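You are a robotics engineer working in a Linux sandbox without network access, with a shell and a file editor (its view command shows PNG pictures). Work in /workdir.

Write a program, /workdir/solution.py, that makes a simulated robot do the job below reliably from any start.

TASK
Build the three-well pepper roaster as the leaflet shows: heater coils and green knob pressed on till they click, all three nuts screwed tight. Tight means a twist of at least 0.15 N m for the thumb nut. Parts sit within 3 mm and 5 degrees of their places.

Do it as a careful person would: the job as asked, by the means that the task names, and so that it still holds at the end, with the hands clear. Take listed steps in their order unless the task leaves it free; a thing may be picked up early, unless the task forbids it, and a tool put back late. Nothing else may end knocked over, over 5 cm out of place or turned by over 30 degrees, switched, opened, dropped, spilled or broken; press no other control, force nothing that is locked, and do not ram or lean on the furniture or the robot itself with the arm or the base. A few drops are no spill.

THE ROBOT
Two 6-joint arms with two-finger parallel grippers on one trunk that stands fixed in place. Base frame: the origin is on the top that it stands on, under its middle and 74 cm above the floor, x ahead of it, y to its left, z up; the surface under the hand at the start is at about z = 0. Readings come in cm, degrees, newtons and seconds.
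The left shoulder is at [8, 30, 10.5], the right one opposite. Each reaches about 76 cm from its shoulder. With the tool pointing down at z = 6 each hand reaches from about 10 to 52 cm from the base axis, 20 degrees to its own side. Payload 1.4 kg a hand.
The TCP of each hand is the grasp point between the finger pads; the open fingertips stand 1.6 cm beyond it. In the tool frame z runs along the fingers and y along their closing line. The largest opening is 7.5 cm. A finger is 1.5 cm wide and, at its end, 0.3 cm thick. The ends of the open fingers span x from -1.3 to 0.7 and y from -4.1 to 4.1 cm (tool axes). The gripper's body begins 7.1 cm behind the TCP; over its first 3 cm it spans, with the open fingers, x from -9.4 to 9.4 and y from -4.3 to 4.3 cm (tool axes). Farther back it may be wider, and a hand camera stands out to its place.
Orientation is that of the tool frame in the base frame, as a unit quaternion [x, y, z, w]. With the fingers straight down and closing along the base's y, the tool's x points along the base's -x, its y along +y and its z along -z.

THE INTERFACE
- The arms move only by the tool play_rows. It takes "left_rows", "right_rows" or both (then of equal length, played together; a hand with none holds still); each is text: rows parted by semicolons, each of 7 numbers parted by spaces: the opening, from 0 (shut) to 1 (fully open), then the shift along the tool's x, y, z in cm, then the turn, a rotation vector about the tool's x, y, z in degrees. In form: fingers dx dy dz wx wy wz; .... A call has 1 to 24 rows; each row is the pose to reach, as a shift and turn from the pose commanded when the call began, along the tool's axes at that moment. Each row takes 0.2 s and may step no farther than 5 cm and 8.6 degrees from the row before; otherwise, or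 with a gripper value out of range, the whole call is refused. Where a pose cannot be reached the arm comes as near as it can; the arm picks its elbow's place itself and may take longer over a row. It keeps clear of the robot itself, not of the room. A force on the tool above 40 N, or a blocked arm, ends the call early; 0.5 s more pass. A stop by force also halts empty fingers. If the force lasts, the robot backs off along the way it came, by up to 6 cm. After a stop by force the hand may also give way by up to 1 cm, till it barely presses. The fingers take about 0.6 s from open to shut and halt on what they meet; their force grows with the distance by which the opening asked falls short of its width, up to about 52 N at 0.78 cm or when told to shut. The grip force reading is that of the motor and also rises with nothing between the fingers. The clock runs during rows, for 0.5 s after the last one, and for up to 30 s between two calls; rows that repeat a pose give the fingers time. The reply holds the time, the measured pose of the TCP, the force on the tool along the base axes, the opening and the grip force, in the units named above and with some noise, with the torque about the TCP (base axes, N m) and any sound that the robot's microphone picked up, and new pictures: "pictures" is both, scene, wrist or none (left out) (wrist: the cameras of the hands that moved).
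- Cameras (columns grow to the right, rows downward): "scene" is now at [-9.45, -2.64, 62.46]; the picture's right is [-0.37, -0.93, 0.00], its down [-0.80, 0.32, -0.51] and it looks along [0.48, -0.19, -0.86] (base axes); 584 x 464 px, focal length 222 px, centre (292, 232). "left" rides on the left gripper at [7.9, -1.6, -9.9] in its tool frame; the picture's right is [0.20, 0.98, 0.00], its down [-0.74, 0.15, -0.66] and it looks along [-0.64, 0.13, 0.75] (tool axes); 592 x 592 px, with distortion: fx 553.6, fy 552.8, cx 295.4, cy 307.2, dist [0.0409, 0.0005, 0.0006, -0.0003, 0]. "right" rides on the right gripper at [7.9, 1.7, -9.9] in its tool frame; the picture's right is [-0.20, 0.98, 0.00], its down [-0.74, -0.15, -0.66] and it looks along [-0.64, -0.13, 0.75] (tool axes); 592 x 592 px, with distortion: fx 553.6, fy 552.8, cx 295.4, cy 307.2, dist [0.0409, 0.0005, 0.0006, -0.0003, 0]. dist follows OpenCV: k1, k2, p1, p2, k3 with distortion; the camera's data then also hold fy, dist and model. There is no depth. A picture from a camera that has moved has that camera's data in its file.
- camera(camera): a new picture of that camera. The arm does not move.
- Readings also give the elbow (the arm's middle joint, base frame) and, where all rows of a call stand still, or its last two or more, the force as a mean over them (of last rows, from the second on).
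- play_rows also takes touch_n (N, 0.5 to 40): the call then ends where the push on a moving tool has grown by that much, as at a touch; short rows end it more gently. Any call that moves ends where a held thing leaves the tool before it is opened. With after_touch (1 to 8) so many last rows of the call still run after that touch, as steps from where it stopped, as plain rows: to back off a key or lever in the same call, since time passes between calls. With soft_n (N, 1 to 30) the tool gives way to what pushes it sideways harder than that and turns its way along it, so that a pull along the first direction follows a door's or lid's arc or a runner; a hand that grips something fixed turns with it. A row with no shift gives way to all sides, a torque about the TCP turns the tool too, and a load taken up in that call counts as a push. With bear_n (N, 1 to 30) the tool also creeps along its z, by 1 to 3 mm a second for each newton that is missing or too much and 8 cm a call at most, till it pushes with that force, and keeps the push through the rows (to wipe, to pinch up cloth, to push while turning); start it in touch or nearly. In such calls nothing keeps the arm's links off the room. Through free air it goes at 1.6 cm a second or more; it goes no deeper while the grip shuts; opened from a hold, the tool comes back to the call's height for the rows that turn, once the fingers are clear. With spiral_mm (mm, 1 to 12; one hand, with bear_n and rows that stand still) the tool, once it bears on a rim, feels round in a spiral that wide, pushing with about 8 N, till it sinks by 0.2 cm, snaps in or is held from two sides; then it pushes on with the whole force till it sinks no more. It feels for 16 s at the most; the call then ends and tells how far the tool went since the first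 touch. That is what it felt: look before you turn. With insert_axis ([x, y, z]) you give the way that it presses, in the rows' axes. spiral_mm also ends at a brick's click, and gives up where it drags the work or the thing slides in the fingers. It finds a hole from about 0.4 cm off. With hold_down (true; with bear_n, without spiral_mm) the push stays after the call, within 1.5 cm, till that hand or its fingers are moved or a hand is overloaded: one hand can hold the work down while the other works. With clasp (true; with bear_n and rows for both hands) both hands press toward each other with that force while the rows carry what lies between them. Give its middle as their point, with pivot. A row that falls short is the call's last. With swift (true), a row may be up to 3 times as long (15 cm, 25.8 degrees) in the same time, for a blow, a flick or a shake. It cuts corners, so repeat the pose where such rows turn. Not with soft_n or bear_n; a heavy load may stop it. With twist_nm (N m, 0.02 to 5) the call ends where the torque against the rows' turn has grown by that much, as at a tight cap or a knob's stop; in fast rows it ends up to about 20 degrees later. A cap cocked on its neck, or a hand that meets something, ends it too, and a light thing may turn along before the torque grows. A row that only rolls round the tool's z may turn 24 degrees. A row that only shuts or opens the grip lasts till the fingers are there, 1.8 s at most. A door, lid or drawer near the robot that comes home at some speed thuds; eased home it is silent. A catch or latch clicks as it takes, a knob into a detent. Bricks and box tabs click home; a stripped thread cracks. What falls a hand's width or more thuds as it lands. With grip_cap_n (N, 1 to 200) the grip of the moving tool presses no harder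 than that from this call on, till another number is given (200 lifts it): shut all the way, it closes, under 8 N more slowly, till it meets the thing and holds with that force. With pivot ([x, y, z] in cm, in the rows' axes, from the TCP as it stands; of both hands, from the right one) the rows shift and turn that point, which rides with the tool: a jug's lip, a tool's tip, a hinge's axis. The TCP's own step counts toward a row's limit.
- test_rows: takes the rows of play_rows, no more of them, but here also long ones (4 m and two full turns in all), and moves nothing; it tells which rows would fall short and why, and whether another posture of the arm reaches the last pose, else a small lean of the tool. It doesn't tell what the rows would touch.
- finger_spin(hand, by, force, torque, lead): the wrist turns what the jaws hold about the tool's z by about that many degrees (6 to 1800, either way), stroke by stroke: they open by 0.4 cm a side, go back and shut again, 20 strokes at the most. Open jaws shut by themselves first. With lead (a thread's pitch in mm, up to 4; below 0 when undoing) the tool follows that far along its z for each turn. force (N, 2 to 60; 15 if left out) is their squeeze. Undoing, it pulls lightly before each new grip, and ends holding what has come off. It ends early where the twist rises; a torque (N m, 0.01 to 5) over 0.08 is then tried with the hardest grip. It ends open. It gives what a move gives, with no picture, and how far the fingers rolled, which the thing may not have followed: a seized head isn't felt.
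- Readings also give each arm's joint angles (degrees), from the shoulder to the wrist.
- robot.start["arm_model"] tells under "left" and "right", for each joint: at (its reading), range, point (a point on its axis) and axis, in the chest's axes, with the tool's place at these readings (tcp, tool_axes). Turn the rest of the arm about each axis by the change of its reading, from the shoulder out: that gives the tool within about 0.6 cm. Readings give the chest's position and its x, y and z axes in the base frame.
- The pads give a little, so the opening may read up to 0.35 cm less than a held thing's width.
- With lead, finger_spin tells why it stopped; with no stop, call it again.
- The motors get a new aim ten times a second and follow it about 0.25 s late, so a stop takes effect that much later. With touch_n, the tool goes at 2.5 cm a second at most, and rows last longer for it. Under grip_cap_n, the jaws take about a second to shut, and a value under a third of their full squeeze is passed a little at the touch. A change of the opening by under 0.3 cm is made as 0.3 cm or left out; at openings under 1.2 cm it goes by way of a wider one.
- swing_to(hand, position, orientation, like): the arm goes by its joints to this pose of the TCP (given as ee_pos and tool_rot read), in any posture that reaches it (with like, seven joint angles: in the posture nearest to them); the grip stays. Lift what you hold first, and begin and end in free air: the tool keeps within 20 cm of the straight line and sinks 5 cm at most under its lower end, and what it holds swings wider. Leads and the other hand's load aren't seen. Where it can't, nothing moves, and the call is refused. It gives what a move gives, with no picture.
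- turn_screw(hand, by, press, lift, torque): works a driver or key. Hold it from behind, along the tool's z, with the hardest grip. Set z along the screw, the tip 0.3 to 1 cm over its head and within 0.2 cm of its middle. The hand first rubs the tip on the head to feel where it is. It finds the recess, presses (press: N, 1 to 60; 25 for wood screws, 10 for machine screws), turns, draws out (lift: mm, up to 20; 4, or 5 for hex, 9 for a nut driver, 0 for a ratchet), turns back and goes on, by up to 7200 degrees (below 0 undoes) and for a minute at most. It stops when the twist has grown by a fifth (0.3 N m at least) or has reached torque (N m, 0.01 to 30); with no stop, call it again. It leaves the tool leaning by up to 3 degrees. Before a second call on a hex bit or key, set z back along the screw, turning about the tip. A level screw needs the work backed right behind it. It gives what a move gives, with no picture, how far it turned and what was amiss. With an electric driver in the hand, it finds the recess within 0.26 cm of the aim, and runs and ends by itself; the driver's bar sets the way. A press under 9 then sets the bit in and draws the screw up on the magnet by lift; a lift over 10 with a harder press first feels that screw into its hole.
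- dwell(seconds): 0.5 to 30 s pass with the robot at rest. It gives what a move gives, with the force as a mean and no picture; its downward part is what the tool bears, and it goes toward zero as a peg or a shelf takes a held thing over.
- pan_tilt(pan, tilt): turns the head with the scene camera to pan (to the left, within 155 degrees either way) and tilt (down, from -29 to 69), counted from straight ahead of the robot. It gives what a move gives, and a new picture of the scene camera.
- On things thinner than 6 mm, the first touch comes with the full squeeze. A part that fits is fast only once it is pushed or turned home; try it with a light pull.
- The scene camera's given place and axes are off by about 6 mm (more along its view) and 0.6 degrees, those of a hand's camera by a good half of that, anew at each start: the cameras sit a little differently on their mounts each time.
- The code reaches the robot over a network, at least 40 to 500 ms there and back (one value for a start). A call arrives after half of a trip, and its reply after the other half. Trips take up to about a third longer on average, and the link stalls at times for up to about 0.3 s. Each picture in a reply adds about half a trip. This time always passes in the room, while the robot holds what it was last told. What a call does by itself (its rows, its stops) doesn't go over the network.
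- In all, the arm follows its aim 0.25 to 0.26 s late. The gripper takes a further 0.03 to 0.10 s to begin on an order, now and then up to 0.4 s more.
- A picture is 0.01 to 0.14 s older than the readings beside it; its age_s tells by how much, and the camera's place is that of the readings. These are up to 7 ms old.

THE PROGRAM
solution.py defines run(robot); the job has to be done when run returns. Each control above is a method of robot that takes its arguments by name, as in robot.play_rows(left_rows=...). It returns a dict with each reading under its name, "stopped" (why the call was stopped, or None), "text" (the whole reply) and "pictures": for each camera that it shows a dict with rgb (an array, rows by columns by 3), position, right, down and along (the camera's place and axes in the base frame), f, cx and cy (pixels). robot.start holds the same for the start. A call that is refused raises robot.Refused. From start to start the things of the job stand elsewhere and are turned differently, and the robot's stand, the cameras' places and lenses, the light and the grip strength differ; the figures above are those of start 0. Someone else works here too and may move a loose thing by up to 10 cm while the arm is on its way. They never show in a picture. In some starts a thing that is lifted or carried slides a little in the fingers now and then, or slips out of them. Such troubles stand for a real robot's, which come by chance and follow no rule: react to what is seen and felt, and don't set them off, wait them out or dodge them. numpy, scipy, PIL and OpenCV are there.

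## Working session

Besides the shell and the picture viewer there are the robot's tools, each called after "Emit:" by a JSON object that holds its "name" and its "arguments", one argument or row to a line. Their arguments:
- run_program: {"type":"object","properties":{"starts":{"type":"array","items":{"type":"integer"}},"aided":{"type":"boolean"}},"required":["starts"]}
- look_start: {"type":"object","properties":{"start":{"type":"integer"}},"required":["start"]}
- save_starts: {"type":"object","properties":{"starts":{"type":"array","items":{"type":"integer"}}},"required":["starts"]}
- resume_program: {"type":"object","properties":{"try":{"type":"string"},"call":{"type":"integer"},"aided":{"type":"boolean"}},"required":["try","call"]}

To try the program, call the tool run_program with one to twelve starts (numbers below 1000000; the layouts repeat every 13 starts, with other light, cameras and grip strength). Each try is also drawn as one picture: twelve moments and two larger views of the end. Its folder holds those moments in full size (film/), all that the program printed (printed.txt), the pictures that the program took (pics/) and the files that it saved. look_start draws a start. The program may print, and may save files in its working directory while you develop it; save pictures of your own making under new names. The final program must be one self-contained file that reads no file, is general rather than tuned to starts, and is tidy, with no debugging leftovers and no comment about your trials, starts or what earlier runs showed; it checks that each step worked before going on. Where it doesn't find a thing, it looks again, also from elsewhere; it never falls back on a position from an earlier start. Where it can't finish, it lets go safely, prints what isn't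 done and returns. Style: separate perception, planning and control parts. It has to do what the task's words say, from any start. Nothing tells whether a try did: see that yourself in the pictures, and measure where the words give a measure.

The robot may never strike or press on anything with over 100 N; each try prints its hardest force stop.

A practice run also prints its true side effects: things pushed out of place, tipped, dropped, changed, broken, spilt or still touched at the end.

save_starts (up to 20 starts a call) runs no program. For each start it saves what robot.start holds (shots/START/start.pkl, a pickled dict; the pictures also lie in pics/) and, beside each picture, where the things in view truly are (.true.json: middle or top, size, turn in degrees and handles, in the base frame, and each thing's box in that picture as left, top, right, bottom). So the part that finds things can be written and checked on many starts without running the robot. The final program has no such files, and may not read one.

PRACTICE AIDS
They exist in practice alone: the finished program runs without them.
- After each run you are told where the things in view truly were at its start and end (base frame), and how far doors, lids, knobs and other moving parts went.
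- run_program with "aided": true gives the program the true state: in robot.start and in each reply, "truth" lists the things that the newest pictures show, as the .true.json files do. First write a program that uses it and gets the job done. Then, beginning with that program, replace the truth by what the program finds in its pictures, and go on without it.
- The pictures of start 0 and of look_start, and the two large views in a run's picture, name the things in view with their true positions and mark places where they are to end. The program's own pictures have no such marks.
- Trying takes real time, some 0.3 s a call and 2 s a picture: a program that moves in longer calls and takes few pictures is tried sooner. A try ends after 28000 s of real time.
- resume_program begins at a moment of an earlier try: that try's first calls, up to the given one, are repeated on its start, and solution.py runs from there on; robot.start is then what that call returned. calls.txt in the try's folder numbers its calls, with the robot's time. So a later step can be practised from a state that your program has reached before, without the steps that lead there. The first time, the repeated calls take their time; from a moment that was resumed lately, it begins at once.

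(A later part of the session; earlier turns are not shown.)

```bash
cd /workdir/dev; cat p3_vision.py p4_fit.py
```

```text
# ======================================================================================
# Perception: cameras, and fitting the parts' outlines to the pictures
# ======================================================================================
OPPONENT = np.array([[0.25, 0.35, 0.15], [1.0, -1.0, 0.0], [0.5, 0.5, -1.0]])


class View:
    """One picture with its camera. `frame` has the picture's right, down and along as axes.

    `cover` holds for each pixel how far the camera sees before the robot is in the way.
    """

    def __init__(self, picture):
        axes = np.array([picture["right"], picture["down"], picture["along"]], float).T
        left, _, right = np.linalg.svd(axes)
        self.frame = pose(picture["position"], left @ right)
        self.focal = np.array([picture["f"], picture.get("fy", picture["f"])], float)
        self.centre = np.array([picture["cx"], picture["cy"]], float)
        self.bend = np.array(picture.get("dist", np.zeros(5)), float)
        self.rgb = np.asarray(picture["rgb"], np.float32)
        self.cover = np.full(self.rgb.shape[:2], np.inf, np.float32)
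        self.camera = self.colour = None

    def mat_gain(self):
        """The gains that give the blue mat its usual colour, or None with too little of it in view."""
        red, green, blue = self.rgb[::3, ::3].reshape(-1, 3).T
        mat = (blue > 1.25 * red) & (green > 1.08 * red) & (blue > 1.05 * green) & (blue > 70)
        if mat.mean() < 0.08:
            return None
        mat &= blue >= np.median(blue[mat])
        return LOOKS[MAT] / [np.median(channel[mat]) for channel in (red, green, blue)]

    def balance(self, gain):
        self.rgb = self.rgb * np.asarray(gain, np.float32)
        self.colour = cv2.GaussianBlur(self.rgb, (0, 0), 0.7) @ OPPONENT.T.astype(np.float32)

    @property
    def eye(self):
        return self.frame[:3, 3]

    def depth(self, points):
        return (np.asarray(points, float) - self.eye) @ self.frame[:3, 2]

    def project(self, points):
        local = (np.asarray(points, float) - self.eye) @ self.frame[:3, :3]
        flat = local[..., :2] / np.maximum(local[..., 2:], 0.5)
        square = np.minimum((flat ** 2).sum(-1, keepdims=True), 2.0)
        return flat * (1 + self.bend[0] * square + self.bend[1] * square ** 2) * self.focal + self.centre

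    def rays(self, pixels):
        bent = (np.asarray(pixels, float) - self.centre) / self.focal
        flat = bent
        for _ in range(3):
            square = (flat ** 2).sum(-1, keepdims=True)
            flat = bent / (1 + self.bend[0] * square + self.bend[1] * square ** 2)
        return unit(np.concatenate([flat, np.ones_like(flat[..., :1])], -1)) @ self.frame[:3, :3].T

    def on_level(self, pixels, height):
        rays = self.rays(pixels)
        return self.eye + rays * (height - self.eye[2]) / np.minimum(rays[..., 2:], -1e-3)

    @property
    def hidden(self):
        return self.cover < np.inf

    def sight(self, pixels, border=4):
        """How far the camera sees at these pixels: not at all outside the picture."""
        rows, columns = self.cover.shape
        inside = ((pixels > border) & (pixels < np.array([columns, rows]) - 1 - border)).all(-1)
        index = np.where(inside[..., None], np.round(pixels), 0).astype(int)
        return np.where(inside, self.cover[index[..., 1], index[..., 0]], 0.0)

    def covers(self, body):
        """Whether a fair share of a body lies in the picture."""
        middle = carry(body.frame, UP * body.height / 2)
        margin = 0.6 * max(body.radius, body.height / 2) * self.focal / max(self.depth(middle), 1)
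        return self.depth(middle) > 2 and (np.abs(self.project(middle) - self.centre) < self.centre + margin).all()

    def silhouette(self, blocks=(), capsules=()):
        """The pixels that these blocks (rows of cross sections) and capsules cover."""
        mask = np.zeros(self.cover.shape, np.uint8)
        for block in blocks:
            for piece in zip(block, block[1:]):
                piece = np.vstack(piece)
                if self.depth(piece).min() > 1:
                    cv2.fillConvexPoly(mask, cv2.convexHull(np.int32(16 * self.project(piece))), 1, shift=4)
        for start, end, radius in capsules:
            middles = np.linspace(start, end, 2 + int(3 * np.linalg.norm(end - start) / radius))
            for middle, depth in zip(middles, self.depth(middles)):
                if depth > radius:
                    size = self.focal[0] * radius * np.linalg.norm(middle - self.eye) / depth ** 2
                    cv2.circle(mask, tuple(int(v) for v in self.project(middle)), int(size), 1, -1)
        return mask

    def distances(self, blocks):
        """For each pixel, the distance to the nearest of these blocks."""
        result = np.full(self.cover.shape, np.inf, np.float32)
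        for block in blocks:
            for piece in zip(block, block[1:]):
                rows, columns = np.nonzero(self.silhouette([piece]))
                planes = ConvexHull(np.vstack(piece)).equations
                along = self.rays(np.c_[columns, rows]) @ planes[:, :3].T
                ahead = -(planes[:, :3] @ self.eye + planes[:, 3]) / np.minimum(along, -1e-6)
                farthest = np.linalg.norm(np.vstack(piece) - self.eye, axis=1).max()
                enter = np.clip(np.where(along < 0, ahead, 0).max(1, initial=0), 0, farthest)
                result[rows, columns] = np.minimum(result[rows, columns], enter)
        return result

    def sample(self, image, pixels):
        pixels = pixels.astype(np.float32)
        return cv2.remap(image, pixels[..., 0], pixels[..., 1], cv2.INTER_LINEAR, borderMode=cv2.BORDER_REPLICATE)


def _inside_cylinder(origin, rays, x, y, radius):
    """Where rays enter and leave an endless upright cylinder."""
    ox, oy = origin[0] - x, origin[1] - y
    a = rays[:, 0] ** 2 + rays[:, 1] ** 2 + 1e-12
    b = ox * rays[:, 0] + oy * rays[:, 1]
    square = b * b - a * (ox * ox + oy * oy - radius * radius)
    root = np.sqrt(np.maximum(square, 0))
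    return np.where(square > 0, (-b - root) / a, np.inf), np.where(square > 0, (-b + root) / a, -np.inf)


def cast(eye, rays, bodies):
    """Distance and material of what each ray meets first."""
    distance = np.where(rays[:, 2] < -1e-3, -eye[2] / np.minimum(rays[:, 2], -1e-3), 1e3)
    ground = eye + rays * distance[:, None]
    material = np.where((rays[:, 2] < -1e-3) & (ground[:, 0] < MAT_REACH), MAT, UNKNOWN)
    distance = distance + 3.0
    for body in bodies:
        origin = carry(inverse(body.frame), eye)
        local = rays @ body.frame[:3, :3]
        slope = np.where(np.abs(local[:, 2]) < 1e-9, 1e-9, local[:, 2])
        for solid in body.solids:
            enter, leave = _inside_cylinder(origin, local, solid.x, solid.y, solid.radius)
            low, high = (solid.foot - origin[2]) / slope, (solid.top - origin[2]) / slope
            face = np.minimum(low, high)
            hit, last = np.maximum(enter, face), np.minimum(leave, np.maximum(low, high))
            look = np.where(enter > face, solid.looks[1], solid.looks[0])
            for x, y, radius in solid.holes:
                enter, leave = _inside_cylinder(origin, local, x, y, radius)
                through = (enter < hit) & (hit < leave)
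                hit, look = np.where(through, leave, hit), np.where(through, solid.looks[2], look)
            nearer = (hit < last) & (hit > 0) & (hit < distance)
            distance, material = np.where(nearer, hit, distance), np.where(nearer, look, material)
    return distance, material


def _outline_points(view, body, spacing):
    """Points, tangents and roughness along a body's rims and silhouettes, about `spacing` pixels apart."""
    origin = carry(inverse(body.frame), view.eye)
    points, tangents, roughness = [], [], []
    for solid in body.solids:
        if not solid.outlined:
            continue
        offset = origin - [solid.x, solid.y, (solid.foot + solid.top) / 2]
        step = spacing * max(np.linalg.norm(offset) - solid.radius / 2, 4.0) / view.focal[0]
        circles = [(solid.x, solid.y, solid.radius + 0.002)] + [(x, y, r - 0.002) for x, y, r in solid.holes]
        for x, y, radius in circles:
            angles = np.linspace(0, 2 * np.pi, max(10, int(2 * np.pi * radius / step)), endpoint=False)
            for height in (solid.foot + 0.002, solid.top + 0.002):
                points.append(np.c_[x + radius * np.cos(angles), y + radius * np.sin(angles), 0 * angles + height])
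                tangents.append(np.c_[-np.sin(angles), np.cos(angles), 0 * angles])
        away = np.hypot(offset[0], offset[1])
        if away > solid.radius * 1.05:
            count = max(1, int((solid.top - solid.foot) / step))
            heights = solid.foot + (np.arange(count) + 0.5) / count * (solid.top - solid.foot)
            for side in (-1, 1):
                angle = np.arctan2(offset[1], offset[0]) + side * np.arccos(solid.radius / away)
                foot = np.array([solid.x, solid.y]) + (solid.radius + 0.002) * np.array([np.cos(angle), np.sin(angle)])
                points.append(np.c_[np.tile(foot, (count, 1)), heights])
                tangents.append(np.tile(UP, (count, 1)))
        roughness += [solid.rough] * (sum(map(len, points)) - len(roughness))
    return carry(body.frame, np.vstack(points)), np.vstack(tangents) @ body.frame[:3, :3].T, np.array(roughness)


class Outline:
    """The edges that something should show in a view, with the change of colour across each."""

    def __init__(self, view, points, normals, contrast, unsure, roughness=0.0):
        self.view, self.points, self.normals, self.unsure = view, points, normals, unsure
        self.pixels, self.contrast = view.project(points), unit(contrast)
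        self.away = np.linalg.norm(points - view.eye, axis=1)[:, None]
        self.slack = np.hypot(1.0, roughness * view.focal[0] / self.away[:, 0])
        self.expected = np.where(unsure, 30.0, np.linalg.norm(contrast, axis=1))

    def __len__(self):
        return len(self.points)

    def strength(self, change):
        """How well changes of colour (edge, position, channel) agree with the expected ones."""
        along = (change * self.contrast[:, None]).sum(-1)
        size = np.linalg.norm(change, axis=-1)
        agreeing = np.maximum(along, 0) ** 3 / (size ** 2 + 1e-6)
        return np.where(self.unsure[:, None], 0.6 * size, agreeing)

    def search(self, reach):
        """Offset along each normal to the best edge in the picture, and a weight for it."""
        steps = np.arange(-reach - 1.5, reach + 1.6, 0.5)
        spots = self.pixels[:, None] + steps[None, :, None] * self.normals[:, None]
        along = np.c_[self.normals[:, 1], -self.normals[:, 0]][:, None]
        colours = sum(self.view.sample(self.view.colour, spots + k * along) for k in (-1.5, 0, 1.5)) / 3
        strength = self.strength(colours[:, 4:] - colours[:, :-4]) * (self.view.sight(spots[:, 2:-2], 1) > self.away)
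        steps = steps[2:-2]
        peak = (strength[:, 1:-1] >= strength[:, :-2]) & (strength[:, 1:-1] > strength[:, 2:])
        merit = np.tanh(strength[:, 1:-1] / (0.25 * self.expected[:, None] + 5))
        best = np.argmax(peak * merit * np.exp(-0.5 * (steps[1:-1] / (0.8 * reach)) ** 2), axis=1)
        index = np.arange(len(best))
        before, at, after = (strength[index, best + k] for k in range(3))
        offset = steps[best + 1] + 0.25 * (before - after) / np.minimum(before - 2 * at + after, -1e-6)
        weight = peak[index, best] * np.clip((at - 3.0) / (0.12 * self.expected + 4), 0, 1)
        return np.where(weight > 0, offset, 0.0), weight * np.where(self.unsure, 0.5, 1.0)

    def slopes(self, pivot):
        """Pixels that each edge moves along its normal for each component of a twist about the pivot."""
        pull = np.stack([((self.view.project(self.points + 0.01 * axis) - self.pixels) * self.normals).sum(1)
                         for axis in np.eye(3)], 1) / 0.01
        return np.c_[pull, np.radians(np.cross(self.points - pivot, pull))]


def _normals(view, points, tangents):
    along = unit(view.project(points + 0.01 * tangents) - view.project(points))
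    return np.c_[-along[:, 1], along[:, 0]]


def body_outline(view, body, others, spacing, beyond=False):
    """The edges of a body that the others leave in view; with `beyond`, also those just out of sight."""
    points, tangents, roughness = _outline_points(view, body, spacing)
    pixels = view.project(points)
    away = np.linalg.norm(points - view.eye, axis=1)
    keep = (np.abs(pixels - view.centre) < view.centre + 60).all(-1) if beyond else view.sight(pixels) > away
    keep &= view.depth(points) > 2
    points, tangents, roughness, pixels, away = (found[keep] for found in (points, tangents, roughness, pixels, away))
    normals = _normals(view, points, tangents)
    rays = np.vstack([unit(points - view.eye), view.rays(pixels - 1.2 * normals), view.rays(pixels + 1.2 * normals)])
    distance, material = (found.reshape(3, -1) for found in cast(view.eye, rays, [body] + others))
    sight = view.sight(pixels)
    material = np.where((sight > away) & (sight < distance), BLACK, material)
    contrast = (LOOKS[material[2]] - LOOKS[material[1]]) @ OPPONENT.T
    unsure = SHINY[material[1]] | SHINY[material[2]]
    keep = ((distance[0] > away - 0.06) & (material[1] != material[2])
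            & (unsure | (np.linalg.norm(contrast, axis=1) > 14)))
    return Outline(view, points[keep], normals[keep], contrast[keep], unsure[keep], roughness[keep])


def finger_outline(view, blocks, spacing):
    """The silhouette of the dark fingers' ends."""
    edges = [(block[level, k], block[level + 1, k]) for block in blocks for level in range(3) for k in range(4)]
    edges += [(block[0, k], block[0, k - 1]) for block in blocks for k in range(4)]
    counts = [1 + int(40 * np.linalg.norm(end - start) / spacing) for start, end in edges]
    points = np.vstack([np.linspace(*edge, count + 2)[1:-1] for edge, count in zip(edges, counts)])
    normals = _normals(view, points, np.repeat([unit(end - start) for start, end in edges], counts, axis=0))
    mask, pixels = view.silhouette(blocks).astype(np.float32), view.project(points)
    step = (view.sample(mask, (pixels - 2.5 * normals)[None]) - view.sample(mask, (pixels + 2.5 * normals)[None]))[0]
    keep = (np.abs(step) > 0.8) & (view.sight(pixels) > 0)
    contrast = step[keep, None] * ((LOOKS[MAT] - LOOKS[BLACK]) @ OPPONENT.T * (1, 0.5, 0.5))
    return Outline(view, points[keep], normals[keep], contrast, np.zeros(keep.sum(), bool))


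EDGE_NOISE = 2.0


class Fit:
    """Result of laying an outline on a picture: the twist found, its covariance, and the share of edges seen."""

    def __init__(self, twist, spread, share=0.0, count=0.0, merit=-1e3):
        self.twist, self.spread, self.share, self.count, self.merit = twist, spread, share, count, merit


def _first_guesses(outline, pivot, root, count=3):
    """Slides the outline over the picture, the three ways in which it is least certain, and keeps the best twists."""
    if len(outline) < 8:
        return [np.zeros(6)]
    view, pick = outline.view, np.linspace(0, len(outline) - 1, min(len(outline), 200)).astype(int)
    points, pixels = outline.points[pick], outline.pixels[pick]
    flow = 100 * np.stack([view.project(carry(twist_motion(0.01 * column, pivot), points)) - pixels
                           for column in root.T], -1)
    _, sizes, ways = np.linalg.svd(flow.reshape(-1, 6) / np.sqrt(len(pick)), full_matrices=False)
    if sizes[0] < 2.5:
        return [np.zeros(6)]
    axes = [np.linspace(-2.6, 2.6, 2 * min(int(2.6 * size / 3.0), most) + 1) if size > 2 else np.zeros(1)
            for size, most in zip(sizes, (24, 24, 2))]
    grid = np.stack(np.meshgrid(*axes, indexing="ij"), -1)
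    draws = grid.reshape(-1, 3) @ ways[:3]
    spots = pixels[:, None] + (flow @ draws.T).transpose(0, 2, 1)
    soft = cv2.GaussianBlur(view.colour, (0, 0), 1.6)
    step = 2.8 * outline.normals[pick][:, None]
    change = view.sample(soft, spots + step) - view.sample(soft, spots - step)
    outline.contrast, outline.unsure = outline.contrast[pick], outline.unsure[pick]
    merit = np.tanh(outline.strength(change) / (0.4 * outline.expected[pick, None] + 6)) - 0.15
    merit = merit * (view.sight(spots) > outline.away[pick]) * np.where(outline.unsure, 0.4, 1.0)[:, None]
    merit = ndimage.gaussian_filter(merit.sum(0).reshape(grid.shape[:3]), (0.6, 0.6, 0)) * np.exp(-0.03 * (grid ** 2).sum(-1))
    peaks = np.flatnonzero(merit == ndimage.maximum_filter(merit, 3))
    peaks = peaks[np.argsort(-merit.ravel()[peaks])][:count]
    return [root @ draws[k] for k in peaks if merit.ravel()[k] >= 0.6 * merit.max()] or [np.zeros(6)]


def _refine(sketch, pivot, spread, twist, reaches):
    """Gauss-Newton steps that draw the outline onto the picture's edges, against the prior."""
    prior = np.linalg.inv(spread)
    for reach in reaches:
        outline = sketch(twist_motion(twist, pivot), 1.0 if reach < 4 else 1.4, False)
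        if not len(outline):
            return Fit(twist, spread)
        offsets, weights = outline.search(reach + outline.slack.mean() - 1)
        offsets, slopes = offsets / outline.slack, outline.slopes(pivot + twist[:3]) / outline.slack[:, None]
        step = np.zeros(6)
        for scale in np.geomspace(reach, max(0.3 * reach, 0.8), 5):
            trust = weights / (1 + ((offsets - slopes @ step) / scale) ** 2) ** 2 / (EDGE_NOISE * max(scale, 1.0)) ** 2
            normal = slopes.T @ (trust[:, None] * slopes) + prior
            step = np.linalg.solve(normal, slopes.T @ (trust * offsets) - prior @ twist)
        twist = np.r_[twist[:3] + step[:3], turn_vector(turn(step[3:]) @ turn(twist[3:]))]
    due = np.where(outline.unsure, 0.5, 1.0).sum()
    seen = (weights * np.exp(-0.5 * ((offsets - slopes @ step) / 1.2) ** 2)).sum()
    return Fit(twist, np.linalg.inv(normal), seen / due, seen, seen - 0.25 * due - 0.5 * twist @ prior @ twist)


def fit_outline(sketch, pivot, spread):
    """The twist about the pivot that lays `sketch(motion, coarseness, beyond)` best on its picture."""
    starts = _first_guesses(sketch(np.eye(4), 1.2, True), pivot, np.linalg.cholesky(spread))
    best = max((_refine(sketch, pivot, spread, start, (8, 5, 4, 3)) for start in starts), key=lambda fit: fit.merit)
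    return _refine(sketch, pivot, spread, best.twist, (3, 2.5))


# ======================================================================================
# Perception: searching a picture for a part that stands anywhere on the table
# ======================================================================================
TABLE_X, TABLE_Y = (1.0, 55.0), (-85.0, 62.0)
UNSEEN = 0.3


def _tone(rgb):
    """Two measures of hue and one of brightness."""
    logs = np.log(rgb + 10.0)
    return np.stack([logs[..., 0] - logs[..., 1], logs[..., 2] - logs[..., 1], logs[..., 1]], -1)


def likeness(tones, material):
    """How much each pixel looks like a material, from 0 to 1."""
    tone = _tone(LOOKS[material])
    tolerance = np.r_[0.09 + 0.25 * np.abs(tone[:2]), 0.5]
    return np.exp(-0.5 * (((tones - tone) / tolerance) ** 2).sum(-1)).astype(np.float32)


def _probes(kind, elevation, yaw):
    """Points on and just beside a part, with their materials, as seen from its +x side."""
    body = Body(SHAPES[kind], pose(rotation=about_z(yaw)))
    middle, axes = UP * body.height / 2, about_y(-elevation)
    steps = np.linspace(-1.25, 1.25, 25) * np.hypot(body.radius, body.height / 2)
    targets = middle + (steps[:, None, None] * axes[:, 1] + steps[None, :, None] * axes[:, 2]).reshape(-1, 3)
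    eye = middle + 50 * axes[:, 0]
    distance, material = cast(eye, unit(targets - eye), [body])
    on_body = (material != MAT) & (material != UNKNOWN)
    square = on_body.reshape(25, 25)
    beside = (ndimage.binary_dilation(square, iterations=2) & ~ndimage.binary_dilation(square)).ravel()
    beside |= (ndimage.binary_fill_holes(square) & ~square).ravel()
    points = np.where(on_body[:, None], eye + unit(targets - eye) * distance[:, None], targets)
    groups = [(look, points[material == look]) for look in set(material[on_body]) if not SHINY[look]]
    groups = [(look, found) for look, found in groups if len(found) >= 0.04 * on_body.sum()] + [(MAT, points[beside])]
    return [(look, found[np.linspace(0, len(found) - 1, min(len(found), 30)).astype(int)]) for look, found in groups]


def likely_poses(view, kind, free, count):
    """Poses on the table at which the picture has this kind's colours, best first, each with its score."""
    body = Body(SHAPES[kind], np.eye(4))
    step = np.clip(body.radius / 4.5, 0.3, 1.3)
    grid = np.stack(np.meshgrid(np.arange(*TABLE_X, step), np.arange(*TABLE_Y, step), [0.0], indexing="ij"), -1)[:, :, 0]
    middles = grid + UP * body.height / 2
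    sight = unit(view.eye - middles)
    usable = (view.depth(middles) > 5) & (np.abs(view.project(middles) - view.centre) < view.centre).all(-1) & free(grid)
    elevations = np.round(np.degrees(np.arcsin(sight[..., 2])) / 12) * 12
    tones, maps = _tone(cv2.GaussianBlur(view.rgb, (0, 0), 0.8)), {}
    scores, yaws = np.zeros(usable.shape), np.zeros(usable.shape)
    for elevation in np.unique(elevations[usable]):
        cells = usable & (elevations == elevation)
        toward = unit(sight[cells] * (1, 1, 0))
        axes = np.stack([toward, np.cross(UP, toward), np.broadcast_to(UP, toward.shape)], 1)
        for yaw in np.arange(0, PERIOD.get(kind, 20), 20):
            logs, weights = 0.0, 0.0
            for look, points in _probes(kind, elevation, yaw):
                if look not in maps:
                    maps[look] = np.pad(np.where(view.hidden, UNSEEN, likeness(tones, look)), 1, constant_values=UNSEEN)
                pixels = view.project(grid[cells][:, None] + points @ axes) + 1.5
                pixels = np.clip(pixels, 0, np.array(maps[look].shape[::-1]) - 1).astype(int)
                seen = maps[look][pixels[..., 1], pixels[..., 0]]
                weight = np.sqrt(len(points))
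                logs, weights = logs + weight * np.log(seen.mean(1) + 0.02), weights + weight
            score = np.exp(logs / weights)
            yaws[cells] = np.where(score > scores[cells], yaw + np.degrees(np.arctan2(toward[:, 1], toward[:, 0])),
                                   yaws[cells])
            scores[cells] = np.maximum(score, scores[cells])
    peaks = np.argwhere((scores == ndimage.maximum_filter(scores, 7)) & (scores > 0.35))
    peaks = sorted(map(tuple, peaks), key=lambda peak: -scores[peak])[:count]
    return [(pose(grid[peak], about_z(yaws[peak])), scores[peak]) for peak in peaks]
```

```bash
cd /workdir/dev; cat p5_world.py
```

```text
# ======================================================================================
# Perception: one Kalman filter over the errors of arms and cameras and the parts' poses
# ======================================================================================
class Belief:
    def __init__(self):
        self.mean, self.cov = np.zeros(0), np.zeros((0, 0))

    def add(self, deviations):
        """New unknowns with these standard deviations. Gives their place in the state."""
        self.mean = np.r_[self.mean, np.zeros(len(deviations))]
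        self.cov = block_diag(self.cov, np.diag(np.square(deviations)))
        return slice(len(self.mean) - len(deviations), len(self.mean))

    def fade(self, block, keep, root):
        """Keeps only a share of what is known about some unknowns, and adds noise to them."""
        keep = np.broadcast_to(keep, len(root))
        self.mean[block] *= keep
        self.cov[block] *= keep[:, None]
        self.cov[:, block] *= keep
        self.cov[block, block] += root @ root.T

    def learn(self, slopes, expected, fit):
        gain = self.cov @ slopes.T @ np.linalg.inv(expected)
        self.mean += gain @ fit.twist
        self.cov -= gain @ (expected - fit.spread) @ gain.T
        self.cov = (self.cov + self.cov.T) / 2


class Mounted:
    """Something that rides on a carrier, or stands fixed if it has none, at a pose that is not known exactly."""

    def __init__(self, belief, carrier, local, root):
        self.belief, self.block = belief, belief.add(np.zeros(6))
        self.mount(carrier, local, root)

    def mount(self, carrier, local, root):
        self.carrier, self.local = carrier, local
        self.belief.fade(self.block, 0.0, root)

    def loosen(self, root):
        self.belief.fade(self.block, 1.0, root)

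    @property
    def relative(self):
        return self.local @ twist_motion(self.belief.mean[self.block], ORIGIN)

    @property
    def frame(self):
        return self.relative if self.carrier is None else self.carrier.frame @ self.relative

    def slopes(self, pivot):
        """Its twist about the pivot for each unknown of the filter."""
        result = np.zeros((6, len(self.belief.mean))) if self.carrier is None else self.carrier.slopes(pivot)
        result[:, self.block] += frame_twists(self.frame, pivot)
        return result


class Hand:
    """Where a tool truly is: the joints are off their readings by offsets, bending, play and a changing rest."""
    WOBBLE = np.array([0.1, 0.1, 0.1, 0.18, 0.18, 0.18])

    def __init__(self, belief, side):
        self.belief, self.side = belief, side
        self.stand = Mounted(belief, None, pose(SHOULDER[side]), spread_of(0.35, 0.35))
        self.blocks = [belief.add(deviations) for deviations in
                       ([1.5] * 6, [0.2, 0.06, 0.06, 0.5, 0.7, 0.7], [0.2] * 6, self.WOBBLE)]
        self.joints, self.lag, self.gap = None, np.zeros(6), WIDEST

    def read(self, joints, lag, gap):
        if self.joints is not None:
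            keep = np.exp(-np.abs(joints - self.joints) / 15 - np.abs(joints - self.joints).max() / 60 - 0.003)
            self.belief.fade(self.blocks[-1], keep, np.diag(self.WOBBLE * np.sqrt(1 - keep ** 2)))
        self.joints, self.lag, self.gap = joints, lag, gap

    def _causes(self, joints, lag):
        torques = weight_torques(self.side, joints) + STIFFNESS * lag
        return [np.ones(6), torques, np.tanh(torques / (0.6 * STIFFNESS * FRICTION)), np.ones(6)]

    def errors(self, joints, lag=0.0):
        return sum(self.belief.mean[block] * cause for block, cause in zip(self.blocks, self._causes(joints, lag)))

    @property
    def footing(self):
        return self.stand.frame @ pose(-SHOULDER[self.side])

    @property
    def true_joints(self):
        return self.joints + self.errors(self.joints, self.lag)

    @property
    def frame(self):
        return self.footing @ tool_pose(self.side, self.true_joints)

    def slopes(self, pivot):
        result, twists = self.stand.slopes(pivot), joint_twists(self.side, self.joints, pivot)
        for block, cause in zip(self.blocks, self._causes(self.joints, self.lag)):
            result[:, block] += twists * cause
        return result


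class Part(Mounted):
    """A part on the table, in a hand or on the base. `play` is how it may shift unseen where it is now."""

    def __init__(self, belief, kind):
        super().__init__(belief, None, np.eye(4), spread_of(0, 0))
        self.kind, self.known, self.seated, self.play = kind, False, False, spread_of(0, 0)

    @property
    def place(self):
        return self.frame[:3, 3]

    @property
    def body(self):
        return Body(SHAPES[self.kind], self.frame)

    def stand_at(self, frame, doubt):
        """Takes the part to stand upright on the table near this pose."""
        keyed = self.kind in PERIOD
        self.mount(None, pose(frame[:3, 3] * (1, 1, 0), about_z(bearing(frame[:3, 0]))),
                   spread_of((doubt, doubt, 0.01), (0.03, 0.03, 8.0 * keyed)))
        self.known, self.play = True, spread_of((0.1, 0.1, 0), (0, 0, 0.6 * keyed))

    def ride(self, hand, relative):
        """Takes the part to be held. It can slide along the pads and swivel between them."""
        self.play = frame_twists(inverse(relative), ORIGIN) @ spread_of((0.07, 0.025, 0.07), (0.35, 0.9, 0.35))
        self.play[5] *= 1.0 if self.kind in PERIOD else 0.01
        self.mount(hand, relative, 1.5 * self.play)

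    def sit_on(self, base, local):
        self.play = spread_of(0.06, (0.4, 0.4, 0.4 * (self.kind in PERIOD)))
        self.mount(base, local, self.play)


class World:
    """All that the program knows about where things are."""

    def __init__(self):
        self.belief = Belief()
        self.hands = {side: Hand(self.belief, side) for side in SHOULDER}
        self.cameras = {side: Mounted(self.belief, self.hands[side], CAMERA_MOUNT[side], spread_of(0.28, 0.3))
                        for side in SHOULDER}
        self.cameras["scene"] = Mounted(self.belief, None, np.eye(4), spread_of((0.5, 0.5, 0.8), 0.5))
        self.gains = {name: np.ones(3) for name in self.cameras}
        self.parts = [Part(self.belief, kind) for kind, count in COUNTS.items() for _ in range(count)]
        self.base = self.parts[0]
        self.uncalibrated, self.bounds = set(SHOULDER), (47.0, 50.0, -75.0)

    def bodies(self, without=()):
        return [part.body for part in self.parts if part.known and part not in without]

    def take_bounds(self):
        """The leaflet stands just behind the parts, and the room ends some way beside them."""
        bodies = self.bodies()
        self.bounds = (max([self.bounds[0]] + [body.place[0] + body.solids[0].radius - 0.5 for body in bodies]),
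                       max([self.bounds[1]] + [body.place[1] + 18 for body in bodies]),
                       min([self.bounds[2]] + [body.place[1] - 25 for body in bodies]))

    def view(self, name, picture):
        """A picture, with its colours balanced and its camera where it is believed to be."""
        view = View(picture)
        gain = view.mat_gain()
        self.gains[name] = self.gains[name] if gain is None else gain
        view.balance(self.gains[name])
        view.camera = self.cameras[name]
        if name == "scene":
            view.camera.local = view.frame
        view.frame = view.camera.frame
        return view

    def mask_robot(self, view):
        mask, cover = view.silhouette(), view.cover
        for side, hand in self.hands.items():
            blocks = [carry(hand.frame, block) for block in hand_blocks(side, hand.gap)]
            capsules = arm_capsules(side, hand.true_joints)
            if view.camera.carrier is hand:
                cover = view.distances(blocks[:-1])
            else:
                mask |= view.silhouette(blocks, capsules + [(SHOULDER[side] * (1, 1, 0), SHOULDER[side], 4.5)])
        view.cover = ndimage.minimum_filter(np.where(mask, 0, cover), 7 if view.camera.carrier else 3)

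    def _measure(self, view, thing, pivot, size, sketch):
        """Fits an outline within what the filter allows."""
        slopes = thing.slopes(pivot) - view.camera.slopes(pivot)
        sight = pivot - view.eye
        pixel = np.linalg.norm(sight) / view.focal[0]
        noise = block_diag((0.015 + 0.35 * pixel) ** 2 * np.eye(3) + (0.35 * pixel / size) ** 2 * np.outer(sight, sight),
                           (0.05 + 30 * pixel / size) ** 2 * np.eye(3))
        expected = slopes @ self.belief.cov @ slopes.T + noise
        fit = fit_outline(sketch, pivot, expected)
        fit.slopes, fit.expected = slopes, expected
        return fit

    def _accept(self, view, fit, least_share, least_count):
        """Learns from a fit if it is good."""
        fit.good = (fit.share >= least_share and fit.count >= least_count
                    and fit.twist @ np.linalg.solve(fit.expected, fit.twist) < 40)
        if fit.good:
            self.belief.learn(fit.slopes, fit.expected, fit)
            view.frame = view.camera.frame
        return fit.good

    def observe_fingers(self, view):
        """Learns how a hand's camera sits from where it shows its own fingers."""
        hand = view.camera.carrier
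        frame, blocks = hand.frame, finger_blocks(hand.gap)

        def sketch(motion, coarseness, _):
            return finger_outline(view, [carry(motion @ frame, block) for block in blocks], 5 * coarseness)
        return self._accept(view, self._measure(view, hand, frame[:3, 3], 4.0, sketch), 0.6, 40)

    def find(self, view, part, doubts=(0, 3, 9), least_share=0.45):
        """Looks for a part where it is believed to be, allowing for a shift only if that explains the picture better."""
        body, others, before = part.body, self.bodies(without=[part]), self.belief.cov.copy()
        middle = carry(body.frame, UP * body.height / 2)
        spacing = np.clip(0.2 * body.radius * view.focal[0] / np.linalg.norm(middle - view.eye), 1.5, 5.0)

        def sketch(motion, coarseness, beyond):
            return body_outline(view, Body(body.solids, motion @ body.frame), others, spacing * coarseness, beyond)
        best = None
        for doubt in doubts:
            part.loosen(doubt * part.play)
            fit = self._measure(view, part, middle, max(body.radius, body.height / 2), sketch)
            if best is None or (fit.count > 1.15 * best.count + 3 and fit.share > best.share + 0.08):
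                best, loosened = fit, self.belief.cov
            self.belief.cov = before.copy()
            if best.share > 0.62:
                break
        self.belief.cov = loosened
        if not self._accept(view, best, least_share, 10):
            self.belief.cov = before
        return best

    def edges_in_view(self, view, part):
        """About how many pixels of its outline a part should show."""
        if not (part.known and view.covers(part.body)):
            return 0
        spacing = np.clip(0.5 * part.body.radius * view.focal[0] / np.linalg.norm(part.place - view.eye), 2.0, 9.0)
        return spacing * len(body_outline(view, part.body, self.bodies(without=[part]), spacing))

    def find_all(self, view, parts):
        """Observes those of the parts that show in a view, beginning with the one that shows most."""
        edges = {part: self.edges_in_view(view, part) for part in parts}
        for part in sorted(parts, key=edges.get, reverse=True):
            if edges[part] >= 60:
                self.find(view, part, (0, 3) if edges[part] >= 400 else (0,))

    def free_for(self, part, places):
        """Whether the part could stand at each of these places, given the others."""
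        free = np.all([np.linalg.norm(places - foot.place, axis=-1) > 5 for foot in FEET], axis=0)
        for other in self.parts:
            if other.known and other is not part and other.carrier is None:
                reach = SHAPES[part.kind][0].radius + SHAPES[other.kind][0].radius - 0.8
                free &= np.linalg.norm(places - other.place, axis=-1) > reach
        return free

    def missing(self, kind):
        return [part for part in self.parts if part.kind == kind and not part.known]

    def search(self, view, kind):
        """Looks anywhere in the picture for the parts of this kind that are not known."""
        missing = self.missing(kind)
        if not missing:
            return
        for frame, _ in likely_poses(view, kind, lambda places: self.free_for(missing[0], places), len(missing) + 3):
            if missing and self.free_for(missing[0], frame[:3, 3]):
                missing[0].stand_at(frame, 1.0)
                if self.find(view, missing[0], (0,), 0.55).good:
                    missing.pop(0)
                else:
                    missing[0].known = False
```

```bash
cd /workdir/dev; cat p6_plan.py
```

```text
# ======================================================================================
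# Planning: free space, routes and viewpoints. Joint angles here are the true ones.
# ======================================================================================
FAR_ENOUGH, TRAVEL_GAP, LEAST_ROOM = 4.0, 2.5, 2.5


class Trouble(Exception):
    """A step cannot go on as planned."""


def _skin(block, spacing):
    """Points on the sides and ends of a block."""
    rings = [ring for low, high in zip(block, block[1:]) for ring in
             np.linspace(low, high, 2 + int(np.linalg.norm(high - low, axis=1).max() / spacing))[:-1]] + [block[-1]]
    lines = [(ring[k], ring[k - 1]) for ring in rings for k in range(4)]
    lines += [((ring[0] + ring[3]) / 2, (ring[1] + ring[2]) / 2) for ring in (block[0], block[-1])]
    return np.vstack([np.linspace(start, end, 1 + int(np.linalg.norm(end - start) / spacing), endpoint=False)
                      for start, end in lines])


def _beads(capsules):
    """Capsules as strings of spheres, in rows of x, y, z and radius."""
    return np.vstack([np.linspace(np.r_[start, radius], np.r_[end, radius], 2 + int(np.linalg.norm(end - start) / radius))
                      for start, end, radius in capsules])


def _as_beads(points, radius):
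    return np.c_[points, np.broadcast_to(radius, len(points))]


_FINGER_SKIN = np.vstack([_skin(corners(FINGER[:4]), 0.6), _skin(corners(FINGER[3:]), 1.1)])
FINGER_BEADS = _as_beads(_FINGER_SKIN, 0.035 * (TIP - _FINGER_SKIN[:, 2]))
CASE_BEADS = {side: _as_beads(np.vstack([_skin(block, 1.3) for block in hand_blocks(side, 0)[2:]]), 0.4)
              for side in SHOULDER}


def hand_beads(side, gap):
    one = FINGER_BEADS + (0, gap / 2, 0, 0)
    return np.vstack([CASE_BEADS[side], one, one * (1, -1, 1, 1)])


def body_beads(body):
    beads = []
    for solid in body.solids:
        angles = np.linspace(0, 2 * np.pi, 6 + int(5 * solid.radius), endpoint=False)
        for height in np.linspace(solid.foot, solid.top, 2 + int((solid.top - solid.foot) / 3)):
            beads.append(np.c_[solid.x + solid.radius * np.cos(angles), solid.y + solid.radius * np.sin(angles),
                               np.full(len(angles), height)])
    return _as_beads(carry(body.frame, np.vstack(beads)), 0.0)


def body_gap(beads, body):
    """The least distance between spheres and a body, up to FAR_ENOUGH."""
    local = (beads[:, :3] - body.place) @ body.frame[:3, :3]
    reach = FAR_ENOUGH + beads[:, 3]
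    near = (local[:, 2] < body.height + reach) & (np.hypot(local[:, 0], local[:, 1]) < body.radius + reach)
    if not near.any():
        return FAR_ENOUGH
    (x, y, z), radii, least = local[near].T, beads[near, 3], FAR_ENOUGH
    for solid in body.solids:
        aside = np.hypot(x - solid.x, y - solid.y) - solid.radius
        for hole_x, hole_y, radius in solid.holes:
            aside = np.maximum(aside, radius - np.hypot(x - hole_x, y - hole_y))
        above = np.maximum(solid.foot - z, z - solid.top)
        distance = np.where((aside > 0) & (above > 0), np.hypot(aside, above), np.maximum(aside, above))
        least = min(least, (distance - radii).min())
    return least


class Space:
    """The room that one arm has, with what it holds, among the things as they are now believed to be.

    With `alone`, the other arm is taken to have made way.
    """

    def __init__(self, world, side, load=None, ignore=(), alone=False):
        self.side, hand = side, world.hands[side]
        self.footing, self.errors, self.here = hand.footing, hand.errors(hand.joints), hand.true_joints
        self.bodies = world.bodies(without=[load, *ignore]) + FEET
        self.load = np.zeros((0, 4)) if load is None else body_beads(Body(SHAPES[load.kind], load.relative))
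        other = world.hands[OTHER[side]]
        gripper = [(carry(other.frame, (x, 0, -7)), carry(other.frame, (0, 0, -1)), 4.5) for x in (-7, 7)]
        self.robot = _beads([POLE] + ([] if alone else arm_capsules(other.side, other.true_joints) + gripper))
        self.back, self.left, self.right = world.bounds

    def tool_at(self, joints):
        return self.footing @ tool_pose(self.side, joints)

    def room(self, joints):
        return -90.0 if joints is None else joint_room(joints - self.errors)

    def solve(self, tool, room=LEAST_ROOM):
        joints = joints_for(self.side, inverse(self.footing) @ tool)
        return joints if self.room(joints) >= room else None

    def gap(self, joints, opening, table=True):
        """The least distance of arm, hand and load from anything else. Without `table`, fingers may go near that."""
        tool, capsules = self.tool_at(joints), arm_capsules(self.side, joints)
        held = np.vstack([hand_beads(self.side, opening), self.load])
        held[:, :3] = carry(tool, held[:, :3])
        upper, lower = _beads(capsules[:2]), _beads(capsules[2:])
        beads = np.vstack([lower, held])
        x, y, z, radii = beads.T
        leaflet = np.minimum(0.88 * (self.back + 0.52 * np.minimum(z, 28) - x), 99)
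        walls = np.minimum(np.maximum(leaflet, np.minimum(z - 28, 72 - x)), np.minimum(self.left - y, y - self.right))
        over_table = (z - radii)[:None if table else len(lower) + len(CASE_BEADS[self.side])]
        least = min(FAR_ENOUGH, (walls - radii).min(), over_table.min())
        coarse = np.vstack([upper, lower, held[::12] + (0, 0, 0, 1.0)])
        least = min(least, (cdist(coarse[:, :3], self.robot[:, :3]) - coarse[:, 3:] - self.robot[:, 3]).min() - 1.0)
        low, high = (beads[:, :3] - radii[:, None]).min(0), (beads[:, :3] + radii[:, None]).max(0)
        for body in self.bodies:
            reach = max(body.radius, body.height) + FAR_ENOUGH
            if (body.place > low - reach).all() and (body.place < high + reach).all():
                least = min(least, body_gap(beads, body))
        return least

    def raised(self, joints, height):
        """A posture with the TCP above its present place, leaning and drawn in no more than the arm needs."""
        tool = self.tool_at(joints)
        if tool[2, 3] >= height:
            return joints
        out = unit((tool[:3, 3] - SHOULDER[self.side]) * (1, 1, 0))
        changes = [(pull, pitch) for pull in (0, 2, 5, 9, 14, -3, -7, -12) for pitch in range(0, 66, 3)]
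        for pull, pitch in sorted(changes, key=lambda change: 4 * abs(change[0]) + change[1]):
            found = self.solve(pose(np.r_[tool[:2, 3], height] - pull * out, turn(pitch * np.cross(out, UP)) @ tool[:3, :3]))
            if found is not None:
                return found
        return joints

    def ascent(self, joints, height):
        steps = [joints]
        start = self.tool_at(joints)[2, 3]
        for level in np.linspace(start, height, 2 + int(max(height - start, 0) / 3.5))[1:]:
            steps.append(self.raised(steps[-1], level))
        return steps

    def stride(self, start, end):
        """The length of a move, with turns counted as the way that they take the hand's corners."""
        motion = inverse(self.tool_at(start)) @ self.tool_at(end)
        return max(np.linalg.norm(motion[:3, 3]), 0.55 * np.linalg.norm(turn_vector(motion[:3, :3])),
                   0.45 * np.abs(end - start).max())

    def dense(self, stops):
        return np.vstack([np.linspace(start, end, 1 + int(self.stride(start, end) / 1.5), endpoint=False)
                          for start, end in zip(stops, stops[1:])] + [stops[-1]])

    def _slack(self, path, opening, end_gaps, wanted):
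        """The gaps along a path, or None where it comes closer to something than its ends require."""
        places = np.array([self.tool_at(joints)[:3, 3] for joints in path])
        needed = np.minimum.reduce([0.7 * max(gap, 0) + min(gap, 0) - 0.15 + 0.2 * np.linalg.norm(places - end, axis=1)
                                    for gap, end in zip(end_gaps, places[[0, -1]])])
        gaps = np.zeros(len(path))
        for index in np.argsort(np.arange(len(path)) % 4, kind="stable"):
            gaps[index] = self.gap(path[index], opening)
            if gaps[index] < min(needed[index], wanted):
                return None
        return gaps

    def route(self, goal, opening, start=None):
        """A clear path to these joint angles, and the gaps along it: straight, or else over the top."""
        start = self.here if start is None else start
        end_gaps = [self.gap(joints, opening) for joints in (start, goal)]
        heights = [self.tool_at(joints)[2, 3] for joints in (start, goal)]
        tops = [0.0] + [top for top in (8, 12, 16, 20, 24, 28, 33, 39) if top > min(heights)]
        paths = {}
        for wanted, folded, top in product((TRAVEL_GAP, 1.6, 1.0, 0.6), (False, True), tops):
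            if (folded, top) not in paths:
                up, down = self.ascent(start, top), self.ascent(goal, top)[::-1]
                between = [np.r_[end[0], PARKED[1:5], end[5]] for end in (up[-1], down[0])] if folded else []
                paths[folded, top] = self.dense(up + between + down)
            gaps = self._slack(paths[folded, top], opening, end_gaps, wanted)
            if gaps is not None:
                return paths[folded, top], gaps
        raise Trouble(f"the {self.side} arm has no clear way")

    def viewpoints(self, target, distance, opening=WIDEST, elevations=(50, 65, 85), azimuths=range(0, 360, 30)):
        """Postures from which the hand's camera sees a point, the handiest first."""
        found, mount = [], inverse(CAMERA_MOUNT[self.side])
        for elevation in elevations:
            for azimuth in azimuths:
                camera = about_z(azimuth) @ about_y(-90 - elevation)
                for roll in range(0, 360, 30):
                    frame = pose(target - distance * camera[:, 2], camera @ about_z(roll) @ about_x(-9))
                    joints = self.solve(frame @ mount, 6.0)
                    if joints is not None and abs(joints[4] - 90) < 60:
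                        found.append(joints)
        for joints in sorted(found, key=lambda joints: np.linalg.norm((joints - self.here) * (1, 1, 1, 0.6, 0.6, 0.4))):
            if self.gap(joints, opening) >= TRAVEL_GAP + 0.5:
                yield joints


# ======================================================================================
# Planning: where the parts go, and how to hold them
# ======================================================================================
class Grip:
    """How a kind of part is handled.

    tip: height of the fingertips on the part; width: what lies between them; aside: a wall pinch's way from the axis;
    opening, release: the gap before taking it and after; gates: heights over its seat at which it enters a guide;
    rest: the height to which it sinks without being pressed or turned.
    """

    def __init__(self, tip, width, opening, release, gates, rest=0.0, aside=0.0):
        self.tip, self.width, self.opening, self.release = tip, width, opening, release
        self.gates, self.rest, self.aside = gates, rest, aside


GRIPS = {"coil": Grip(5.3, 7.0, WIDEST, WIDEST, (0.65,), rest=0.12), "well": Grip(8.6, 6.0, WIDEST, 7.2, (7.4,)),
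         "shell": Grip(8.8, 0.35, 2.6, 1.4, (13.2, 8.2, 1.45), aside=8.86), "plate": Grip(0.9, 1.6, 3.6, 3.0, (2.0,)),
         "nut": Grip(0.35, 2.25, 4.0, 3.6, (1.6,), rest=0.7), "lid": Grip(1.75, 1.75, 3.8, 3.2, (0.7,)),
         "knob": Grip(0.45, 2.6, 4.4, 3.5, (0.95,), rest=0.3)}
SEATS = {"coil": [ring + FLOOR * UP for ring in RINGS], "well": [ring + FLOOR * UP for ring in RINGS],
         "shell": [LEDGE * UP], "plate": [13.6 * UP], "nut": [rod + 14.0 * UP for rod in RODS],
         "lid": [ring + 13.7 * UP for ring in RINGS], "knob": [SHAFT + 2.3 * UP]}
HOVER, NUT_GRIP_LIFT, THREAD_PITCH = 1.0, 0.25, 0.1
PITCHES = (0, 7, 14, 21, 28, 35, 42, 50, -10, -20)


def grasp_pose(kind, pitch, flank):
    """The tool's pose in the frame of a part that it takes with heading zero."""
    grip, rotation = GRIPS[kind], hand_rotation(0.0, pitch)
    depth = Body(SHAPES[kind], np.eye(4)).height - grip.tip
    pad = rotation @ (-0.15, 0.0, TIP - 0.45 * depth)
    lowest = (corners(FINGER[:2]).reshape(-1, 3) @ rotation[2]).min()
    return pose((-pad[0], flank * grip.aside, grip.tip - lowest), rotation)


def clearing_lift(kind):
    """How far the open hand rises to be clear of a part."""
    return Body(SHAPES[kind], np.eye(4)).height - GRIPS[kind].tip + HOVER


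class Stance:
    """A way to stand at a part or a seat: the part's yaw in the frame of that place, and how good it is."""

    def __init__(self, yaw, merit):
        self.yaw, self.merit = yaw, merit


def best_stance(space, frame, grasp, lifts, opening, yaws=range(0, 360, 6), least_gap=0.1):
    """Of the yaws of a grasp about a frame's axis, the one with the most room at all the lifts, or None."""
    reachable = []
    for yaw in yaws:
        tool, postures = frame @ pose(rotation=about_z(yaw)) @ grasp, []
        for lift in lifts:
            postures.append(space.solve(shifted(tool, lift * UP)))
            if postures[-1] is None:
                break
        else:
            room = min(space.room(joints) for joints in postures)
            twisted = max(abs(joints[4] - 90) + 0.25 * abs(joints[5]) for joints in postures)
            reachable.append((0.08 * min(room, 12.0) - 0.006 * twisted, yaw, postures))
    best = None
    for ease, yaw, postures in sorted(reachable, key=lambda found: -found[0]):
        gap = 1.5
        for joints in postures:
            if gap >= least_gap and (best is None or ease + 1.5 * np.sqrt(gap) > best.merit):
                gap = min(gap, space.gap(joints, opening, table=False))
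        if gap >= least_gap and (best is None or ease + 1.5 * np.sqrt(gap) > best.merit):
            best = Stance(yaw, ease + 1.5 * np.sqrt(gap))
    return best


def pick_stance(space, part, grasp, yaws=range(0, 360, 6)):
    lift = clearing_lift(part.kind)
    return best_stance(space, part.frame, grasp, (lift, 0.0, lift / 2), GRIPS[part.kind].opening, yaws)


def seat_stance(space, kind, seat, grasp, turned=0.0):
    """`turned` is the yaw of the grasp on a part that has to sit the right way round."""
    grip = GRIPS[kind]
    top = max(grip.gates[0] + HOVER + 0.5, clearing_lift(kind))
    yaws = turned + np.arange(0, 360, PERIOD.get(kind, 6))
    bottom = NUT_GRIP_LIFT if kind == "nut" else 0.0
    return best_stance(space, seat, grasp, [top, *np.arange(bottom, top - 1, 2.0)], grip.release, yaws)


class Plan:
    """Which arm takes a part with which grasp, and how it stands for taking and for setting it down."""

    def __init__(self, side, grasp, pick, seat, merit):
        self.side, self.grasp, self.pick, self.seat, self.merit = side, grasp, pick, seat, merit


def plan_transfer(spaces, part, seat):
    """The best plan for bringing a part to a seat with one of these arms' spaces, or None."""
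    grip, best = GRIPS[part.kind], None
    own = Body(SHAPES[part.kind], np.eye(4))
    for pitch in PITCHES:
        cost = 0.022 * abs(pitch)
        for space in spaces:
            for flank in (-1, 1) if grip.aside else (0,):
                grasp, case = grasp_pose(part.kind, pitch, flank), CASE_BEADS[space.side].copy()
                case[:, :3] = carry(grasp, case[:, :3])
                if body_gap(case, own) < 0.5 or (best is not None and 2.8 - cost < best.merit):
                    continue
                for yaws in [[yaw] for yaw in range(0, 360, 6)] if part.kind in PERIOD else [range(0, 360, 6)]:
                    pick = pick_stance(space, part, grasp, yaws)
                    stance = pick and seat_stance(space, part.kind, seat, grasp, pick.yaw)
                    if stance:
                        merit = 0.7 * min(pick.merit, stance.merit) + 0.3 * stance.merit - cost
                        if best is None or merit > best.merit:
                            best = Plan(space.side, grasp, pick, stance, merit)
    return best


def plan_turning(spaces, seat):
    """The arm and grasp that turn a nut on this seat farthest in a stroke, with the stroke's first and last yaw."""
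    found = []
    for space, pitch in product(spaces, PITCHES[1:6]):
        grasp = grasp_pose("nut", pitch, 0)

        def fits(yaw):
            tool = seat @ pose(rotation=about_z(yaw)) @ grasp
            postures = [space.solve(shifted(tool, lift * UP), 5.0) for lift in (NUT_GRIP_LIFT, 1.0, 2.5)]
            return (all(joints is not None for joints in postures) and abs(postures[0][4] - 90) < 40
                    and space.gap(postures[0], GRIPS["nut"].opening, table=False) > 0.15)
        stance = seat_stance(space, "nut", seat, grasp)
        if stance:
            first, last = (stance.yaw + step * len(list(takewhile(fits, stance.yaw + step * np.arange(1, 30))))
                           for step in (3.0, -3.0))
            found.append((first - last - 1.5 * pitch, space.side, grasp, first, last))
    if not found:
        raise Trouble("no arm can turn the nut")
    return max(found, key=lambda choice: choice[0])[1:]


def loose_parts(world, kind):
    return [part for part in world.parts if part.kind == kind and part.known and not part.seated]


def next_transfer(world, kind):
    """Pairs the loose parts of a kind with the free seats. Gives the hardest pair, with its plan."""
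    taken = [part.local[:3, 3] for part in world.parts if part.kind == kind and part.seated]
    free = [seat for seat in SEATS[kind] if all(flat_distance(seat, place) > 2 for place in taken)]
    loose = [part for part in loose_parts(world, kind) if part.carrier is world.base] or loose_parts(world, kind)
    plans = [[plan_transfer([Space(world, side, None, [part], alone=True) for side in SHOULDER], part,
                            world.base.frame @ pose(seat))
              if part.carrier is None or flat_distance(seat, part.local[:3, 3]) < 4 else None
              for seat in free] for part in loose]
    merits = np.array([[-9.0 if plan is None else plan.merit for plan in row] for row in plans])
    rows = np.arange(len(loose))
    pairing = min(permutations(range(len(free)), len(loose)), key=lambda order: np.exp(-2 * merits[rows, order]).sum())
    row = np.argmin(merits[rows, pairing])
    if plans[row][pairing[row]] is None:
        raise Trouble(f"no arm can bring the {kind} to its place")
    return loose[row], free[pairing[row]], plans[row][pairing[row]]
```

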